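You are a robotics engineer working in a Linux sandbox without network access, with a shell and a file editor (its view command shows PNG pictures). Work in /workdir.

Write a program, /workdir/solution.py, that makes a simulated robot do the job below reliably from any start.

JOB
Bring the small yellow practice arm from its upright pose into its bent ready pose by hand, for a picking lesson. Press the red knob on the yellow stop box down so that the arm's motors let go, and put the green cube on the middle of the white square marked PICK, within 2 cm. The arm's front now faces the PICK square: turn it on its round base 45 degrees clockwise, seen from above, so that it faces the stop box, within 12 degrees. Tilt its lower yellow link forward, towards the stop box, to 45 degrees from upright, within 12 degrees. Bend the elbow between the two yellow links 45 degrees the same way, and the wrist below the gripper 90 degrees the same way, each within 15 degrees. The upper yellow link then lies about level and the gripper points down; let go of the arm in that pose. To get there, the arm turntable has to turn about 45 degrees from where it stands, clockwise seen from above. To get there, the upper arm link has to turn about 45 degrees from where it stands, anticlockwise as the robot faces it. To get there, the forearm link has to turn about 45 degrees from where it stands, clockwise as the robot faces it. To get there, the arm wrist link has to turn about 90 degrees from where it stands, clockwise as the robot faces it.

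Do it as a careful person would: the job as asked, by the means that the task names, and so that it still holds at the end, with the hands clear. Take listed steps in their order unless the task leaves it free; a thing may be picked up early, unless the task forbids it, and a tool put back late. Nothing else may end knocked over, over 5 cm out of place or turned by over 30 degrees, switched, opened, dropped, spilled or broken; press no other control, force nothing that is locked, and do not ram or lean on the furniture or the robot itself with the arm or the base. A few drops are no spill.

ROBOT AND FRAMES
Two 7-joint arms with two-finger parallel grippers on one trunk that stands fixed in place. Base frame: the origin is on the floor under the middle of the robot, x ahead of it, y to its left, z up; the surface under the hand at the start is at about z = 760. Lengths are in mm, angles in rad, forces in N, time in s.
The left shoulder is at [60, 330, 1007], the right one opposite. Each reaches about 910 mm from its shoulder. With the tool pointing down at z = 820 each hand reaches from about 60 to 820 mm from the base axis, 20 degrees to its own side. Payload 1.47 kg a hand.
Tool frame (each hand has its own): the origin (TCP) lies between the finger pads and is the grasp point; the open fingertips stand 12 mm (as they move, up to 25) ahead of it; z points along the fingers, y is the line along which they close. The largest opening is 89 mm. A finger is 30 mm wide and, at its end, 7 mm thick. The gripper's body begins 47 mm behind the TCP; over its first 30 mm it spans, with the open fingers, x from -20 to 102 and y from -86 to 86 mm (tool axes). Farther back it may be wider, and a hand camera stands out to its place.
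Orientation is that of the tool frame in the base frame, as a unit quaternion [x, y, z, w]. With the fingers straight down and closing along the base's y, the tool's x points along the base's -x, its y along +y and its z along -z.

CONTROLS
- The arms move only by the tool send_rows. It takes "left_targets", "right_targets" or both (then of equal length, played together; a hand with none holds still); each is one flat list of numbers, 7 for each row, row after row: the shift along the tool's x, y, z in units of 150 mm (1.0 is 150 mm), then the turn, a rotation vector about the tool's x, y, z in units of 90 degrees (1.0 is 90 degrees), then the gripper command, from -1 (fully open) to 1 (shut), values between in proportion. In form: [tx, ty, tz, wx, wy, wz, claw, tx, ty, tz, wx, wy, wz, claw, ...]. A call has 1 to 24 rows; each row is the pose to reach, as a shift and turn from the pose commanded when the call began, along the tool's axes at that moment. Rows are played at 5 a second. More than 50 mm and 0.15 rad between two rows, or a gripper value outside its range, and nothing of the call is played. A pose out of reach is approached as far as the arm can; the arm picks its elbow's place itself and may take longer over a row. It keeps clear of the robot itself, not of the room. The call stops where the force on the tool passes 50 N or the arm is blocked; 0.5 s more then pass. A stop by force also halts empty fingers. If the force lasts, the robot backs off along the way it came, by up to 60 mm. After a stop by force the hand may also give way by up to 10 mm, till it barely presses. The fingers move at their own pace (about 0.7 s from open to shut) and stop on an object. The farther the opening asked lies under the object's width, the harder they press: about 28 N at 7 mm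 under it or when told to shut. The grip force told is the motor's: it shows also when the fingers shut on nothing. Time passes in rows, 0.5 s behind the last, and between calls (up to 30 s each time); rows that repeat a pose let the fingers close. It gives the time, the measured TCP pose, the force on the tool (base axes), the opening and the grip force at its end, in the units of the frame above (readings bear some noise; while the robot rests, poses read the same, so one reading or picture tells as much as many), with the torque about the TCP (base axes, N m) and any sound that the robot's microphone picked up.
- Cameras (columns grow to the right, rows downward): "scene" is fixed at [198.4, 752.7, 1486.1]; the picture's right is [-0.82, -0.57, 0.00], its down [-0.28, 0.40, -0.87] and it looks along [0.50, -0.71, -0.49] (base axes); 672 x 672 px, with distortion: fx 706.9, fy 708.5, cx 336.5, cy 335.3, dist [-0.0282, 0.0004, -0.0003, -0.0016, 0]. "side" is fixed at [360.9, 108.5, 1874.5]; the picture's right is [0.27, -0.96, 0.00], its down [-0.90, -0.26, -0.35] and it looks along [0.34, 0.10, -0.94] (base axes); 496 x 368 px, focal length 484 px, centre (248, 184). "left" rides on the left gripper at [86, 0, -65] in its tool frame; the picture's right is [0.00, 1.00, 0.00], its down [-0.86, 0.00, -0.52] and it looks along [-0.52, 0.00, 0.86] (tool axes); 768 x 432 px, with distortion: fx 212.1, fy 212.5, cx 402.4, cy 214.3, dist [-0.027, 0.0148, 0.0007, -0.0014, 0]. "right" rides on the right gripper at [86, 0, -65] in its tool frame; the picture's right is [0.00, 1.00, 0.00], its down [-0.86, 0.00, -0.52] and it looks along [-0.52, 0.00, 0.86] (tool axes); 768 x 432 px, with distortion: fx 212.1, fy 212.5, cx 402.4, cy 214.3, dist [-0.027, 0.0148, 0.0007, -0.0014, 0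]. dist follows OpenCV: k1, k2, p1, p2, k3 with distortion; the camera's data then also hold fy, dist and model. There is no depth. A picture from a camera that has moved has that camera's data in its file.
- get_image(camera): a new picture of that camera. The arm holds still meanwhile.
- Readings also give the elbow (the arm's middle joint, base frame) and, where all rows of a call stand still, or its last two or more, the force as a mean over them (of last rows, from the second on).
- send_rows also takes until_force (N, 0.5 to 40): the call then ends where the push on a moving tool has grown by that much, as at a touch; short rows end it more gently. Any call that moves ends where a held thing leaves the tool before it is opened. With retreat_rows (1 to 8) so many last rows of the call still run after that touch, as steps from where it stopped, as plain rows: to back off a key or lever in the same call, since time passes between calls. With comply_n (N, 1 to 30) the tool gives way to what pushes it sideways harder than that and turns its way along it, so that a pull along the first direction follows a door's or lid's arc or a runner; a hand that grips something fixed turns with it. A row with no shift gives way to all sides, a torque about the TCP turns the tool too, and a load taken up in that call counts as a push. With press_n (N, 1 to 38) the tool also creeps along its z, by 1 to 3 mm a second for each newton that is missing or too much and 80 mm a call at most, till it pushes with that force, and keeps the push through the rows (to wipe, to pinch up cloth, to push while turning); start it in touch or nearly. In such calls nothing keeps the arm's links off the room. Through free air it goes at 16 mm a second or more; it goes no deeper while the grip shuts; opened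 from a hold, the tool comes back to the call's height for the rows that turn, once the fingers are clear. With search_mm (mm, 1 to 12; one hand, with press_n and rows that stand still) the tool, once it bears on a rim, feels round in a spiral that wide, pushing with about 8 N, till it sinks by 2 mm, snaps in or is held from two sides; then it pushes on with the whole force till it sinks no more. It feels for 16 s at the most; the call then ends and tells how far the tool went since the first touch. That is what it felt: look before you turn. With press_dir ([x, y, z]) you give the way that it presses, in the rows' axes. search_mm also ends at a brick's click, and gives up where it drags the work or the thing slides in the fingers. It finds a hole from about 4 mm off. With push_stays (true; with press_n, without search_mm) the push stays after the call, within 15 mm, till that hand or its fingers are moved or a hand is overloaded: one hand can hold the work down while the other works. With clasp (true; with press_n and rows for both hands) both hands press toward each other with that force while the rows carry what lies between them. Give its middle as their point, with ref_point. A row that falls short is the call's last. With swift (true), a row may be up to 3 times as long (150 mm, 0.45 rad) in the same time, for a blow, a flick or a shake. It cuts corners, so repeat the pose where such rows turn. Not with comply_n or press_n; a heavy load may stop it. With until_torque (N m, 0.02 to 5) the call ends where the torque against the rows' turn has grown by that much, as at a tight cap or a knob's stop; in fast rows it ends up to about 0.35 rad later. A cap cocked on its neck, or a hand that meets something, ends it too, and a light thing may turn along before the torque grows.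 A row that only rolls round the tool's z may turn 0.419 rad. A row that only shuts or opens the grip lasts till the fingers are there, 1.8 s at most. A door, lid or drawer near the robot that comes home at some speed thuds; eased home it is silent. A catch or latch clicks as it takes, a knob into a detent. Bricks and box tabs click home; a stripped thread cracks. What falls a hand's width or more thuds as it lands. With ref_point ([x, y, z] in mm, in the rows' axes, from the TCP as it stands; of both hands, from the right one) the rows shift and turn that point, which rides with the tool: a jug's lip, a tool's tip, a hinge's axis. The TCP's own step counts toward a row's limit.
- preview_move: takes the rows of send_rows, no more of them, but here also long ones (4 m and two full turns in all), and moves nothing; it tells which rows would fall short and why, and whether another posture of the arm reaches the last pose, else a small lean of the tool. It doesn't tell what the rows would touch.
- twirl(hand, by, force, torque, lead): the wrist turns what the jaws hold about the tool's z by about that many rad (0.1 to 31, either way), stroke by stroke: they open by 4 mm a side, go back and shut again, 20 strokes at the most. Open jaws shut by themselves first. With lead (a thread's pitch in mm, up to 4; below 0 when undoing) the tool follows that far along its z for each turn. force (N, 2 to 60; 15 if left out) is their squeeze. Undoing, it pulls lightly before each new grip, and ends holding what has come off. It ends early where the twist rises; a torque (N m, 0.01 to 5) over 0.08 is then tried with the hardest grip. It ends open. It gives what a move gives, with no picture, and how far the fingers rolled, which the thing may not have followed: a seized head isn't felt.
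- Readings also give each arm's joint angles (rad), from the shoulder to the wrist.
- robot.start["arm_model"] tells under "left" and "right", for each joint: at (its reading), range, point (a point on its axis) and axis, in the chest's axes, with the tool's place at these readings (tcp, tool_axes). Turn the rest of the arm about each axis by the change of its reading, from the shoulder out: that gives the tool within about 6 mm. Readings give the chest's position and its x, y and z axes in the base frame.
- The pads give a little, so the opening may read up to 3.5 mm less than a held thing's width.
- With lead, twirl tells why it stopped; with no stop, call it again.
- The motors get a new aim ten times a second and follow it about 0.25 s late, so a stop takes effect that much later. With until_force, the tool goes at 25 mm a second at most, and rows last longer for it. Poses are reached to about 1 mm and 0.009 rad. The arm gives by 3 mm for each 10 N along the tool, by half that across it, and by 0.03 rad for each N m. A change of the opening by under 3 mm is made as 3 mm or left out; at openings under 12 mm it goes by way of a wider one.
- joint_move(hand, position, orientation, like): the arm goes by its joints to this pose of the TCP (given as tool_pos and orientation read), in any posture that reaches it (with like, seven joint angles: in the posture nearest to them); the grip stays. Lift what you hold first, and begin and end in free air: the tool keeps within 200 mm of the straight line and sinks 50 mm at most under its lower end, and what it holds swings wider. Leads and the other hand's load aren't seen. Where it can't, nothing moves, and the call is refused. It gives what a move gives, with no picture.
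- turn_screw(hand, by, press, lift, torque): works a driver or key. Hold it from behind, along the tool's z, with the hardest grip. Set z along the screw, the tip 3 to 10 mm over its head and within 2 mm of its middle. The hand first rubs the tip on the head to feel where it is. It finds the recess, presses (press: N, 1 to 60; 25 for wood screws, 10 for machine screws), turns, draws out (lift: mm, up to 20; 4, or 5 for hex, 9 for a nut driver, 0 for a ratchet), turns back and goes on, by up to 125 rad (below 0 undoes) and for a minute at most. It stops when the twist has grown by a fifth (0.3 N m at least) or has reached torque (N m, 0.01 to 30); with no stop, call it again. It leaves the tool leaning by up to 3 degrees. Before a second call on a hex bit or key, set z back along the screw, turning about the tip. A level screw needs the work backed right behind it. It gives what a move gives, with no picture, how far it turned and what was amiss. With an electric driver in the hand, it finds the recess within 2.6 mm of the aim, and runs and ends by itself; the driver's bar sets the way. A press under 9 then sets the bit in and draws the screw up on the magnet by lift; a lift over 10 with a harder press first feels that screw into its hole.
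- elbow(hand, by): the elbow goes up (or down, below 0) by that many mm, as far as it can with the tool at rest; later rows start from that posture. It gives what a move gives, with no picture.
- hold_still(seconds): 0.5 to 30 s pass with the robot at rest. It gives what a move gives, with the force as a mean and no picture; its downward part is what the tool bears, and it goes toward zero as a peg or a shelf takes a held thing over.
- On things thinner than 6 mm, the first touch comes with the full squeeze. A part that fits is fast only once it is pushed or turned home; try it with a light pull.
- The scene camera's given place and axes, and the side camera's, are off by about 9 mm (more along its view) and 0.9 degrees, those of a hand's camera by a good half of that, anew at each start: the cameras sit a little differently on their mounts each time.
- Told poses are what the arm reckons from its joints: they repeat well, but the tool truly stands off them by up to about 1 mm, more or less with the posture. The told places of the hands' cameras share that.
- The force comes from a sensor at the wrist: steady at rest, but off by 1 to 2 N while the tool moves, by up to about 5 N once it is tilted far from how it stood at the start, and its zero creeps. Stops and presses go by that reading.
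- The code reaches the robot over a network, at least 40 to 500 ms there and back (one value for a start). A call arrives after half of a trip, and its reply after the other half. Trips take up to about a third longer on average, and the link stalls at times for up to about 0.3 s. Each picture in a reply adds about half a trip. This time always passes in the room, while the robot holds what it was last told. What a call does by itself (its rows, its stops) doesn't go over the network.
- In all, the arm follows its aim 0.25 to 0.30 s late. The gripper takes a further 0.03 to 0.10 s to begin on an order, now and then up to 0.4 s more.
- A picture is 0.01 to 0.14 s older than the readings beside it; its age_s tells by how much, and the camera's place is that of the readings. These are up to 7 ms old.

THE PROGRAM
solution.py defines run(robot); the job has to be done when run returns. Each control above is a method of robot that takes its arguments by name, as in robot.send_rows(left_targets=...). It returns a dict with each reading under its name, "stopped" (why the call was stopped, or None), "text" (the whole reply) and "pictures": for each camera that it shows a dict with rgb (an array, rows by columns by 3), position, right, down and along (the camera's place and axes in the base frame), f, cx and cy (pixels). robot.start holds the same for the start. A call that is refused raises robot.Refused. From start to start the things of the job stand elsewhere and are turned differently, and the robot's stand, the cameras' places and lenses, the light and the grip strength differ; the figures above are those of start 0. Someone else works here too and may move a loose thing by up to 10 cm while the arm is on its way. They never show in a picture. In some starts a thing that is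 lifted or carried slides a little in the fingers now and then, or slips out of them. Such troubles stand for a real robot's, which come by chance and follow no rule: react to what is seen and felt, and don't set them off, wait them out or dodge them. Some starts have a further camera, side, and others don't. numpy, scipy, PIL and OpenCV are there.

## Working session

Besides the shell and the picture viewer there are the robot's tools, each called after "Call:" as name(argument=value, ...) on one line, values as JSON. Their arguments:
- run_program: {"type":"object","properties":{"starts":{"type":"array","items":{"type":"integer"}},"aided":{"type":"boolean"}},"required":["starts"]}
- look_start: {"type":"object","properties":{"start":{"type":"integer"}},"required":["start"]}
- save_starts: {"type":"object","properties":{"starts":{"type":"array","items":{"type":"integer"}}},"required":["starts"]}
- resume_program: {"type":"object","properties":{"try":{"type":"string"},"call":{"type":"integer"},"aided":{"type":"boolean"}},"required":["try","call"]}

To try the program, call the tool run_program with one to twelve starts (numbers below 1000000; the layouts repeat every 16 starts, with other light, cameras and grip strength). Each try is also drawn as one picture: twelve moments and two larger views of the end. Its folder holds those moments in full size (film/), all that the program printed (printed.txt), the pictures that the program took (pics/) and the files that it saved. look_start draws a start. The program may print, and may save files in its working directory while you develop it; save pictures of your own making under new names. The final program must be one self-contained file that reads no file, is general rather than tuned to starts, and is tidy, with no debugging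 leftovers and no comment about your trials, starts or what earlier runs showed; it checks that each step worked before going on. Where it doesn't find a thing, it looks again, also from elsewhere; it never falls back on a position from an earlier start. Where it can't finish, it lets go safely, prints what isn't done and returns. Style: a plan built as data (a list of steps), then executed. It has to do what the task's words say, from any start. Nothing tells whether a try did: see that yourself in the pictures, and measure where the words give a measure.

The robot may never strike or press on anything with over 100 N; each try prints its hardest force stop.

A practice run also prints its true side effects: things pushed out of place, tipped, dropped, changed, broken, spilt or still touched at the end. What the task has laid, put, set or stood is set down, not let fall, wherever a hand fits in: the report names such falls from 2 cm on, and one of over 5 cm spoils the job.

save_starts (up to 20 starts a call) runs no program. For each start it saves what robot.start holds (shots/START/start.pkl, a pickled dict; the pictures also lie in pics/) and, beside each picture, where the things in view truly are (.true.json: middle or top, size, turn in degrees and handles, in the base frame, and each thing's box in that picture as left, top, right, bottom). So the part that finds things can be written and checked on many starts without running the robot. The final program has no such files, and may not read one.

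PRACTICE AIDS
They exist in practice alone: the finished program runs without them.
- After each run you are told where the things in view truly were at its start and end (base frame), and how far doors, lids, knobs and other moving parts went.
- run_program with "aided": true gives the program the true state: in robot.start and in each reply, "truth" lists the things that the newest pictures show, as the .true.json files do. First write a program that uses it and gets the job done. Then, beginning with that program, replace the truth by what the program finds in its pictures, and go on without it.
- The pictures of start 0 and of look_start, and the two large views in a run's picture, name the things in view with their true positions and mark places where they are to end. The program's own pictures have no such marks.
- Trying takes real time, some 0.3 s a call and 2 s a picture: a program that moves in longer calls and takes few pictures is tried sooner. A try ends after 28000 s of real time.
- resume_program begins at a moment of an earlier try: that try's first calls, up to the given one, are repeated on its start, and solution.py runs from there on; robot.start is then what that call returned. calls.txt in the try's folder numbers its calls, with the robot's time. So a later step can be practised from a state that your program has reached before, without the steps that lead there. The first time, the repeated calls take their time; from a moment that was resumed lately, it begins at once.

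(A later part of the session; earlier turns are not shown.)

View /workdir/view/a.png

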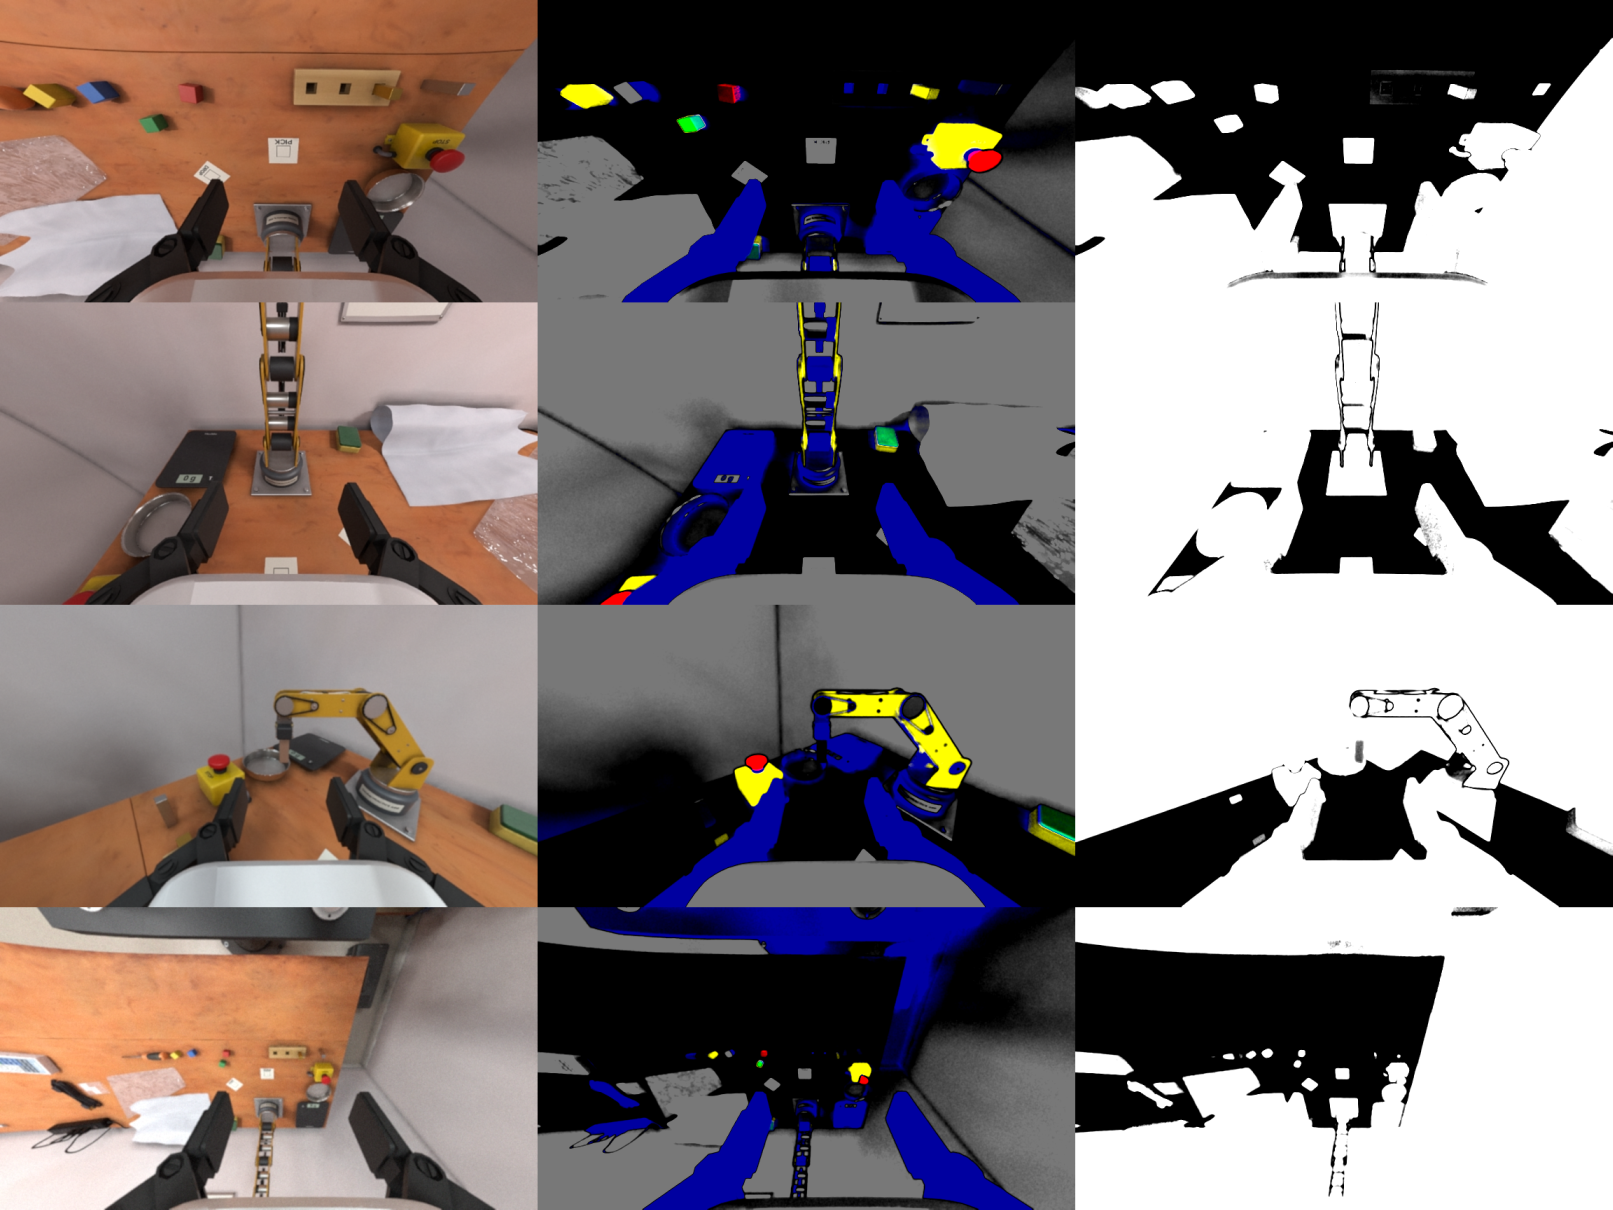

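```bash
cd /workdir; ls; ls dev runs; cat dev/p0_head.py dev/p1_view.py
```

```text
dev
pics
runs
shots
solution.py
start0
view
dev:
aik.py
cam.py
com.py
e1.py
e2.py
e3.py
kin.py
lib0.py
p0_head.py
p1_view.py
post.py
post2.py
post3.py
side.py
stats.py
t_col.py

runs:
002_start0
003_start4
004_start4
"""Stop the practice arm, put the green cube on PICK, and bend the arm into its ready pose.

Lengths are in mm and positions in the robot's base frame; angles are in degrees unless
they are robot joint angles (rad).
"""
from collections import namedtuple
from itertools import product

import cv2
import numpy as np
from scipy.spatial.transform import Rotation

TABLE = 760.0
UP = np.array([0.0, 0.0, 1.0])


class Failure(Exception):
    """A step cannot be carried on as planned."""


# ---------------------------------------------------------------- geometry

def unit(v):
    v = np.asarray(v, float)
    return v / np.linalg.norm(v)


def turn(axis, radians):
    x, y, z = unit(axis)
    k = np.array([[0, -z, y], [z, 0, -x], [-y, x, 0]])
    return np.eye(3) + np.sin(radians) * k + (1 - np.cos(radians)) * k @ k


def angle_about(axis, a, b):
    """The turn about the unit axis, in rad, that takes a towards b."""
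    return np.arctan2(axis @ np.cross(a, b), a @ b - (a @ axis) * (b @ axis))


def direction(heading, elevation=0.0):
    h, e = np.radians([heading, elevation])
    return np.array([np.cos(h) * np.cos(e), np.sin(h) * np.cos(e), np.sin(e)])


def bearing(origin, target):
    return np.degrees(np.arctan2(target[1] - origin[1], target[0] - origin[0]))


def wrap(degrees, period=360.0):
    return (degrees + period / 2) % period - period / 2


def at_height(xy, z):
    return np.array([xy[0], xy[1], z], float)


def apart(a, b):
    """Distance seen from above."""
    return float(np.hypot(a[0] - b[0], a[1] - b[1]))


def box(xs, ys, zs):
    return np.array(list(product(xs, ys, zs)), float)


def tool_axes(fingers, camera_side):
    z = unit(fingers)
    x = unit(camera_side - z * (camera_side @ z))
    return np.column_stack([x, np.cross(z, x), z])


class Pose(namedtuple("Pose", "p axes")):
    def back(self, distance):
        return Pose(self.p - distance * self.axes[:, 2], self.axes)

    def raised(self, distance):
        return Pose(self.p + distance * UP, self.axes)


def climb(score, start, steps, halvings):
    """Pattern search for the best score; a step of 0 leaves that value fixed."""
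    x, steps = np.array(start, float), np.array(steps, float)
    moves = [m for m in np.diag(steps) if m.any()]
    pairs = [a + sign * b for i, a in enumerate(moves) for b in moves[:i] for sign in (1, -1)]
    best, scale = score(x), 1.0
    for _ in range(halvings + 1):
        for _ in range(25):
            before = best
            for group in (moves, pairs):
                for move, sign in product(group, (1, -1)):
                    value = score(x + sign * scale * move)
                    if value > best:
                        x, best = x + sign * scale * move, value
                if best > before:
                    break
            if best == before:
                break
        scale /= 2
    return x, best


# ---------------------------------------------------------------- pictures

BENCH_COLOUR = np.array([0.66, 0.40, 0.26], np.float32)


def ramp(values, low, high):
    return np.clip((values - low) / (high - low), 0, 1).astype(np.float32)


def colour_gains(picture):
    """Gains that give the bench top its usual colour, whatever the light and the camera."""
    rgb = cv2.GaussianBlur(picture["rgb"].astype(np.float32) / 255, (0, 0), 1.0)
    hue, saturation, value = cv2.split(cv2.cvtColor(rgb, cv2.COLOR_RGB2HSV))
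    bench = (hue > 5) & (hue < 38) & (saturation > 0.35) & (value > 0.15)
    if bench.sum() < 2000:
        return np.ones(3, np.float32)
    return BENCH_COLOUR / np.median(rgb[bench], axis=0)


class View:
    """A picture with its camera's geometry and maps (0 to 1) of the colours that matter."""

    def __init__(self, picture, gains, tool=None, opening=None):
        self.tool, self.opening = tool, opening
        self.told_position = np.array(picture["position"], float)
        self.position = self.told_position
        u, _, vt = np.linalg.svd(np.array([picture[k] for k in ("right", "down", "along")], float))
        self.axes = u @ vt
        self.focal = np.array([picture["f"], picture.get("fy", picture["f"])], float)
        self.centre = np.array([picture["cx"], picture["cy"]], float)
        self.dist = np.array(picture.get("dist", np.zeros(5)), float)

        rgb = cv2.GaussianBlur(picture["rgb"].astype(np.float32) / 255, (0, 0), 0.6) * gains
        self.shape = rgb.shape[:2]
        self.light = rgb.max(axis=2) / np.percentile(rgb.max(axis=2), 70)
        r, g, b = cv2.split(np.log(rgb + 0.04))
        lit = ramp(self.light, 0.12, 0.22)
        grey = 1 - ramp(np.maximum(r, g) - b, 0.40, 0.60)
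        self.yellow = ramp(2 * g - r - b, 0.20, 0.55) * ramp(r - g, -0.08, 0.02) * lit
        self.green = ramp(g - r, -0.05, 0.35) * ramp(g - b, 0.10, 0.30) * lit
        self.red = ramp(r - g, 0.65, 0.95) * (1 - ramp(g - b, 0.25, 0.40)) * lit
        self.white = grey * ramp(rgb[..., 2] / BENCH_COLOUR[2], 1.3, 1.8)
        self.dark = 1 - ramp(self.light, 0.35, 0.60)
        self.clutter = ramp(np.hypot(r - g - 0.47, g - b - 0.42), 0.22, 0.34)

    def project(self, points):
        local = (np.asarray(points, float) - self.position) @ self.axes.T
        xy = np.clip(local[..., :2] / np.maximum(local[..., 2:], 1.0), -3, 3)
        x, y = xy[..., 0], xy[..., 1]
        k1, k2, p1, p2, k3 = self.dist
        rr = x * x + y * y
        radial = 1 + rr * (k1 + rr * (k2 + rr * k3))
        bent = np.stack([x * radial + 2 * p1 * x * y + p2 * (rr + 2 * x * x),
                         y * radial + 2 * p2 * x * y + p1 * (rr + 2 * y * y)], axis=-1)
        return np.where(local[..., 2:] > 1.0, bent * self.focal + self.centre, -1000.0)

    def sample(self, image, points):
        """The image's values at points in space; 0 where they are out of the picture."""
        pixels = self.project(points).astype(np.float32)
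        flat = pixels.reshape(-1, 2)
        padded = np.zeros((-(-len(flat) // 1024) * 1024, 2), np.float32)
        padded[:len(flat)] = flat
        values = cv2.remap(image, padded.reshape(-1, 1024, 2), None, cv2.INTER_LINEAR)
        return values.ravel()[:len(flat)].reshape(pixels.shape[:-1])
```

```bash
cd /workdir/dev; cat lib0.py aik.py com.py side.py
```

```text
import numpy as np, pickle, time
from scipy.spatial.transform import Rotation as Rot
np.set_printoptions(precision=2,suppress=True,linewidth=170)
def rot(axis, a):
    axis=np.asarray(axis,float); return Rot.from_rotvec(axis/np.linalg.norm(axis)*a).as_matrix()
def tool(z,x):
    z=np.array(z,float);z/=np.linalg.norm(z);x=np.array(x,float);x-=z*(x@z);x/=np.linalg.norm(x)
    return np.c_[x,np.cross(z,x),z]
rad=np.radians
def claw(w): return float(np.clip(1-2*w/89.,-1,1))
class Hand:
    def __init__(s,robot,name,width=89):
        s.robot=robot;s.n=name;s.take(robot.start);s.sync();s.g=claw(width)
    def take(s,r):
        s.r=r;s.mp=np.array(r[s.n+'_tool_pos']);s.mR=Rot.from_quat(r[s.n+'_orientation']).as_matrix()
        s.F=np.array(r[s.n+'_wrist_force']);s.T=np.array(r[s.n+'_ft_torque']);s.w=r[s.n+'_grip_width'];s.q=np.array(r[s.n+'_joint angles'])
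    def sync(s): s.p=s.mp.copy();s.R=s.mR.copy()
    def dense(s,poses,step,astep):
        out=[];p,R=s.p,s.R
        for p1,R1 in poses:
            p1=np.array(p1,float);rv=Rot.from_matrix(R.T@R1).as_rotvec()
            n=max(1,int(np.ceil(max(np.linalg.norm(p1-p)/step,np.linalg.norm(rv)/astep))))
            out+=[(p+(p1-p)*i/n,R@Rot.from_rotvec(rv*i/n).as_matrix()) for i in range(1,n+1)]
            p,R=p1,R1
        return out
    def rows(s,poses):
        return [float(v) for p,R in poses for v in np.r_[s.R.T@(p-s.p)/150,Rot.from_matrix(s.R.T@R).as_rotvec()/(np.pi/2),s.g]]
    def path(s,poses,step=40,astep=0.13,width=None,tag='',**kw):
        if width is not None: s.g=claw(width)
        P=s.dense(poses,step,astep)
        for i in range(0,len(P),24):
            c=P[i:i+24]
            r=s.robot.send_rows(**{s.n+'_targets':s.rows(c)},**kw);s.take(r)
            if r['stopped'] or kw.get('comply_n') or kw.get('press_n'): s.sync()
            else: s.p,s.R=c[-1]
            if r['stopped']: break
        s.show(tag,P[-1])
        return r
    def show(s,tag,want=None):
        e='' if want is None else f"err {s.mp-want[0]} {np.degrees(Rot.from_matrix(s.mR@want[1].T).as_rotvec())}"
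        print(f"[{tag}] t={s.r['time_s']} p={s.mp} {e} F={s.F} T={s.T} w={s.w} gf={s.r[s.n+'_grip_force']} q={s.q} stop={s.r['stopped']}")
    def go(s,p,R=None,**kw): return s.path([(p,s.R if R is None else R)],**kw)
    def grip(s,w,tag='grip'): return s.path([(s.p,s.R)],width=w,tag=tag)
    def jmove(s,p,R,like=None,tag='jm'):
        kw={} if like is None else {'like':[float(v) for v in like]}
        r=s.robot.joint_move(hand=s.n,position=[float(v) for v in p],orientation=[float(v) for v in Rot.from_matrix(R).as_quat()],**kw)
        s.take(r);s.sync();s.show(tag,(np.array(p),R));return r
    def preview(s,poses,step=40,astep=0.13):
        r=s.robot.preview_move(**{s.n+'_targets':s.rows(poses)});print('preview:',r['text']);return r
def truth(r): return {t['name']:t for t in r.get('truth',[])}
def joints(robot):
    r=robot.get_image(camera='side');T=truth(r)
    print('   joints',{k.split()[-2]+k.split()[-1][:2]:t['now'] for k,t in T.items() if 'now' in t});return T
def unit(v):
    v=np.asarray(v,float); return v/np.linalg.norm(v)
def rot(axis,a):
    x,y,z=unit(axis);K=np.array([[0,-z,y],[z,0,-x],[-y,x,0]]);return np.eye(3)+np.sin(a)*K+(1-np.cos(a))*K@K
def ang(axis,a,b):
    return np.arctan2(axis@np.cross(a,b),a@b-(a@axis)*(b@axis))
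def wrap(a): return (a+np.pi)%(2*np.pi)-np.pi
class Kin:
    def __init__(s,start,hand):
        m=start['arm_model'][hand]
        C=np.array(start['chest axes']).T; c=np.array(start['chest position'])
        s.rng=np.array(m['range'])
        s.pt=np.array(m['point'])@C.T+c; s.ax=np.array([unit(C@a) for a in m['axis']])
        s.tcp=C@np.array(m['tcp'])+c; s.R=Rot.from_matrix(C@np.array(m['tool_axes']).T).as_matrix()
        s.tcp,s.R,s.pt,s.ax=s.fk(-np.array(m['at']))
        S,E,W=s.pt[0],s.pt[3],s.pt[4]
        s.l1=np.linalg.norm(E-S);s.l2=np.linalg.norm(W-E);s.qs=ang(s.ax[3],W-E,E-S)
    def fk(s,q):
        R=np.eye(3); t=np.zeros(3); P=[];A=[]
        for i in range(7):
            P.append(R@s.pt[i]+t); A.append(R@s.ax[i])
            Ri=rot(s.ax[i],q[i])
            t=t+R@(s.pt[i]-Ri@s.pt[i]); R=R@Ri
        return R@s.tcp+t,R@s.R,np.array(P),np.array(A)
    def aik(s,p,R,q7):
        ax,pt=s.ax,s.pt;S=pt[0]
        R7=R@s.R.T;R6=R7@rot(ax[6],-q7)
        W=p+R7@(pt[6]-s.tcp)+R6@(pt[5]-pt[6]);d=np.linalg.norm(W-S)
        c=(d*d-s.l1**2-s.l2**2)/(2*s.l1*s.l2)
        if abs(c)>1: return []
        q4=s.qs+np.arccos(c);R4=rot(ax[3],q4)
        n=(W-S)/d;n0=unit(pt[3]-S+R4@(pt[4]-pt[3]))
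        cr=np.cross(n0,n);B=rot(cr,np.arctan2(np.linalg.norm(cr),n0@n))
        a5=B@R4@ax[4];a6=R6@ax[5]
        k=(a5@n)*(a6@n);a=a5@a6-k;b=np.cross(n,a5)@a6;h=np.hypot(a,b)
        if h<abs(k): return []
        out=[]
        for sg in (1,-1):
            Rs=rot(n,np.arctan2(b,a)+sg*np.arccos(-k/h))@B
            up=Rs@ax[2];q2=np.arccos(np.clip(up@ax[2],-1,1))
            for q2 in (q2,-q2):
                q1=ang(ax[0],rot(ax[1],q2)@ax[2],up);R2=rot(ax[0],q1)@rot(ax[1],q2)
                q3=ang(ax[2],ax[3],R2.T@Rs@ax[3]);Rw=(Rs@R4).T@R6
                q5=ang(ax[4],ax[5],Rw@ax[5]);q6=ang(ax[5],ax[4],rot(ax[4],-q5)@Rw@ax[4])
                q=np.array([q1,q2,q3,q4,q5,q6,q7])
                if np.all(q>s.rng[:,0])and np.all(q<s.rng[:,1]): out.append(q)
        return out
def grip_pose(A,turn,tilt,r,depth,pitch,camup,back=0):
    f=rot([0,0,1],rad(turn))@np.array([-1.,0,0]);u=np.array([0,0,1.])
    l=np.cos(rad(tilt))*u+np.sin(rad(tilt))*f;n=np.cos(rad(tilt))*f-np.sin(rad(tilt))*u
    p=np.array([A[0],A[1],875.])+r*l+depth*n
    z=-np.cos(rad(pitch))*f-np.sin(rad(pitch))*u
    return p-back*z,tool(z,u if camup else -u)
def allq(k,p,R): return [q for q7 in np.arange(-3,3.01,0.05) for q in k.aik(p,R,q7)]
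def nearest(k,p,R,q0,w=np.ones(7)): return min(allq(k,p,R),key=lambda q:np.sum(w*(q-q0)**2))
def press(robot,L,T):
    k=np.array(T['emergency stop knob']['handles'][0])
    D=tool([0,0,-1],[-1,0,0])
    L.go(k+[0,0,60],D,width=0,tag='near')
    L.go(k+[0,0,12],step=5,until_force=20,tag='press')
    L.go(k+[-50,-50,200],tag='up',width=89)
def chain(A,q):
    f=rot([0,0,1],rad(q[0]))@np.array([-1.,0,0]);u=np.array([0,0,1.]);a=np.cross(f,u)
    P=[np.array([A[0],A[1],875.])];Ls=[];t=0
    for ln,dq in zip((150,130,40),q[1:]):
        t+=rad(dq);l=np.cos(t)*u+np.sin(t)*f;Ls.append(l);P.append(P[-1]+ln*l)
    return P,Ls,a
def side_pose(A,q,i,r,short,back=0,sg=-1):
    P,Ls,a=chain(A,q)
    return P[i]+r*Ls[i]-(short+back)*a,tool(a,sg*Ls[i])
```

```bash
cd /workdir/dev; cat e1.py e2.py e3.py cam.py t_col.py
```

```text
def run(robot):
    T=truth(robot.start);print(T.keys())
    L=Hand(robot,'left')
    k=np.array(T['emergency stop knob']['handles'][0]);A=np.array(T['arm turntable']['pivot'])
    D=tool([0,0,-1],[-1,0,0])
    r=L.go(k+[-20,0,160],D,tag='above knob');print(r['text']);print(r.keys(),list(r['pictures']))
    robot.get_image(camera='left')
    L.go(k+[0,0,45],width=0,tag='near')
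    r=L.go(k+[0,0,10],step=4,until_force=3,tag='touch');print(r['text'])
    for i in range(6):
        r=L.go(L.p+[0,0,-3],step=1.5,until_force=25,tag='push')
        if 'sound' in r['text'] or 'click' in r['text']: print(r['text'])
        if np.linalg.norm(L.F)>30: break
    L.go(k+[0,0,160],tag='up',width=89)
    joints(robot)
    L.go([600,A[1],950],tag='above pick')
    robot.get_image(camera='left')
    H=tool([1,0,-0.3],[0,0,1])
    L.preview([(np.array([700,A[1],1000]),H)])
    L.go([700,A[1],1000],H,tag='front')
    robot.get_image(camera='left')
    robot.get_image(camera='scene')
    H=tool([1,0,0.3],[0,0,1])
    L.go([780,A[1],1050],H,tag='front2')
    robot.get_image(camera='left')
    robot.get_image(camera='scene')
    H=tool([1,-0.5,0.2],[0,0,1])
    L.go([780,A[1]+100,1000],H,tag='front3')
    robot.get_image(camera='left')
    robot.get_image(camera='scene')
def grip_pose(A,turn,tilt,r,depth,pitch,camup,back=0):
    f=rot([0,0,1],rad(turn))@np.array([-1.,0,0]);u=np.array([0,0,1.])
    l=np.cos(rad(tilt))*u+np.sin(rad(tilt))*f;n=np.cos(rad(tilt))*f-np.sin(rad(tilt))*u
    p=np.array([A[0],A[1],875.])+r*l+depth*n
    z=-np.cos(rad(pitch))*f-np.sin(rad(pitch))*u
    return p-back*z,tool(z,u if camup else -u)
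def allq(k,p,R): return [q for q7 in np.arange(-3,3.01,0.05) for q in k.aik(p,R,q7)]
def nearest(k,p,R,q0,w=np.ones(7)): return min(allq(k,p,R),key=lambda q:np.sum(w*(q-q0)**2))
def press(robot,L,T):
    k=np.array(T['emergency stop knob']['handles'][0])
    D=tool([0,0,-1],[-1,0,0])
    L.go(k+[0,0,60],D,width=0,tag='near')
    L.go(k+[0,0,12],step=5,until_force=20,tag='press')
    L.go(k+[-50,-50,200],tag='up',width=89)
def run(robot):
    T=truth(robot.start);A=np.array(T['arm turntable']['pivot'])
    L=Hand(robot,'left');K=Kin(robot.start,'left')
    press(robot,L,T)
    g=grip_pose(A,0,0,115,18,10,1);pre=grip_pose(A,0,0,115,18,10,1,90)
    qg=nearest(K,*g,np.array([0.5,1.2,-0.5,0.9,-0.3,-0.2,0.9]));qp=nearest(K,*pre,qg);print(qg,qp)
    L.jmove(*pre,like=qp);robot.get_image(camera='left')
    L.preview([g]+[grip_pose(A,t,0,115,18,10,1) for t in range(-5,-46,-5)])
    L.go(*g,step=20,tag='in');L.grip(0);robot.get_image(camera='left')
    for t in range(-5,-46,-5):
        r=L.path([grip_pose(A,t,0,115,18,10,1)],astep=0.03,tag=f'turn{t}')
        if t%15==0: joints(robot)
        if 'short' in r['text']: print(r['text'].split('\n')[-1])
    L.grip(89);joints(robot)
    L.path([grip_pose(A,-45,0,115,18,10,1,90)],step=20,tag='out');robot.get_image(camera='left')
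    g=grip_pose(A,-45,0,125,18,0,0);pre=grip_pose(A,-45,0,125,18,0,0,110)
    qg=nearest(K,*g,np.array([0.6,1.2,-0.9,0.9,2.4,0.7,1.5]));qp=nearest(K,*pre,qg);print(qg,qp)
    L.jmove(*pre,like=qp);robot.get_image(camera='left')
    L.preview([g]+[grip_pose(A,-45,t,125,18,0,0) for t in range(5,46,5)])
    L.go(*g,step=20,tag='in');L.grip(0);robot.get_image(camera='left')
    for t in range(5,46,5):
        r=L.path([grip_pose(A,-45,t,125,18,0,0)],step=4,tag=f'tilt{t}')
        if t%15==0: joints(robot)
        if r['stopped']: break
    robot.get_image(camera='scene')
    L.grip(89);joints(robot)
    robot.hold_still(seconds=5);joints(robot)
def tq(robot):
    T=joints(robot);return [T[n]['now'] for n in ('arm turntable','upper arm link','forearm link','arm wrist link')],T
def run(robot):
    L=Hand(robot,'left');print(robot.start.keys())
    K=Kin(robot.start,'left')
    q,T=tq(robot);A=np.array(T['arm turntable']['pivot'])
    L.grip(0)
    for t in (48,51,53): L.path([grip_pose(A,-45,t,125,18,0,0)],step=4,tag=f'tilt{t}')
    L.grip(89);q,T=tq(robot)
    L.go(L.p-L.R[:,2]*60+[0,0,-15],tag='back')
    L.go(L.p-np.array([.707,.707,0])*120,tag='aside')
    g=side_pose(A,q,1,85,8);pre=side_pose(A,q,1,85,8,150)
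    qg=nearest(K,*g,np.array([0.9,0.9,-0.5,1.3,-1.3,1.1,-0.3]));qp=nearest(K,*pre,qg);print(qg,qp)
    L.jmove(*pre,like=qp);robot.get_image(camera='left');robot.get_image(camera='scene');tq(robot)
    L.go(*g,step=20,tag='in',width=70);L.grip(0);robot.get_image(camera='left');tq(robot)
    for t in range(9,46,9):
        r=L.path([side_pose(A,(q[0],q[1],t,0),1,85,8)],astep=0.03,tag=f'elb{t}');tq(robot)
    L.grip(70);q,T=tq(robot)
    L.go(L.p-L.R[:,2]*150,tag='back');robot.get_image(camera='left')
    L.go(*side_pose(A,q,2,42,20,80),tag='pre')
    L.go(*side_pose(A,q,2,42,20),step=20,tag='in');L.grip(0);robot.get_image(camera='left');tq(robot)
    for t in range(15,91,15):
        r=L.path([side_pose(A,(q[0],q[1],q[2],t),2,42,20)],astep=0.05,tag=f'wr{t}');tq(robot)
    L.grip(70);q,T=tq(robot)
    L.go(L.p-L.R[:,2]*150,tag='back');robot.get_image(camera='left');robot.get_image(camera='scene')
    robot.hold_still(seconds=20);tq(robot)
import numpy as np, cv2, json
class Cam:
    def __init__(s,d,rgb=None):
        s.o=np.array(d['position'],float);R=np.array([d['right'],d['down'],d['along']],float)
        u,_,v=np.linalg.svd(R);s.R=u@v
        s.K=np.array([[d['f'],0,d['cx']],[0,d.get('fy',d['f']),d['cy']],[0,0,1.]]);s.dist=np.array(d.get('dist',np.zeros(5)),float)
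        s.rgb=d.get('rgb') if rgb is None else rgb
    def proj(s,P):
        P=np.asarray(P,float).reshape(-1,3);X=(P-s.o)@s.R.T
        return cv2.projectPoints(X,np.zeros(3),np.zeros(3),s.K,s.dist)[0].reshape(-1,2)
    def ray(s,uv):
        n=cv2.undistortPoints(np.asarray(uv,float).reshape(-1,1,2),s.K,s.dist).reshape(-1,2)
        return np.c_[n,np.ones(len(n))]@s.R
    def plane(s,uv,p0,n):
        r=s.ray(uv);n=np.array(n,float);return s.o+r*(((np.array(p0)-s.o)@n)/(r@n))[:,None]
    def ortho(s,p0,u,v,w,h,res):
        a,b=np.meshgrid(np.arange(w)*res,np.arange(h)*res)
        P=np.array(p0)+a[...,None]*np.array(u)+b[...,None]*np.array(v)
        uv=s.proj(P).reshape(h,w,2).astype(np.float32)
        return cv2.remap(s.rgb,uv[...,0],uv[...,1],cv2.INTER_CUBIC)
def pic(path): return Cam(json.load(open(path+'.json')),cv2.imread(path+'.png')[:,:,::-1].copy())
def save(name,rgb): cv2.imwrite('/workdir/view/'+name+'.png',rgb[:,:,::-1])
exec(open('p0_head.py').read());exec(open('p1_view.py').read())
from cam import save
import json
def lp(path):
    d=json.load(open(path+'.json'));d['rgb']=cv2.imread(path+'.png')[:,:,::-1].copy();return d
rows=[]
for first,p in [('runs/002_start0/pics/000_left','runs/002_start0/pics/017_left'),('runs/002_start0/pics/000_left','runs/002_start0/pics/022_left'),('shots/4/pics/000_left','runs/004_start4/pics/120_left'),('shots/19/pics/000_left','shots/19/pics/000_left')]:
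    d=lp('/workdir/'+p);v=View(d,colour_gains(lp('/workdir/'+first)))
    a=v.yellow[...,None]*[255,255,0]+v.green[...,None]*[0,255,0]+v.red[...,None]*[255,0,0]+v.white[...,None]*[120,120,120]+v.dark[...,None]*[0,0,160]
    rows.append(np.hstack([d['rgb'],np.clip(a,0,255),v.clutter[...,None]*[255,255,255]]).astype(np.uint8))
save('a',cv2.resize(np.vstack(rows),None,fx=0.7,fy=0.7,interpolation=cv2.INTER_AREA))
```

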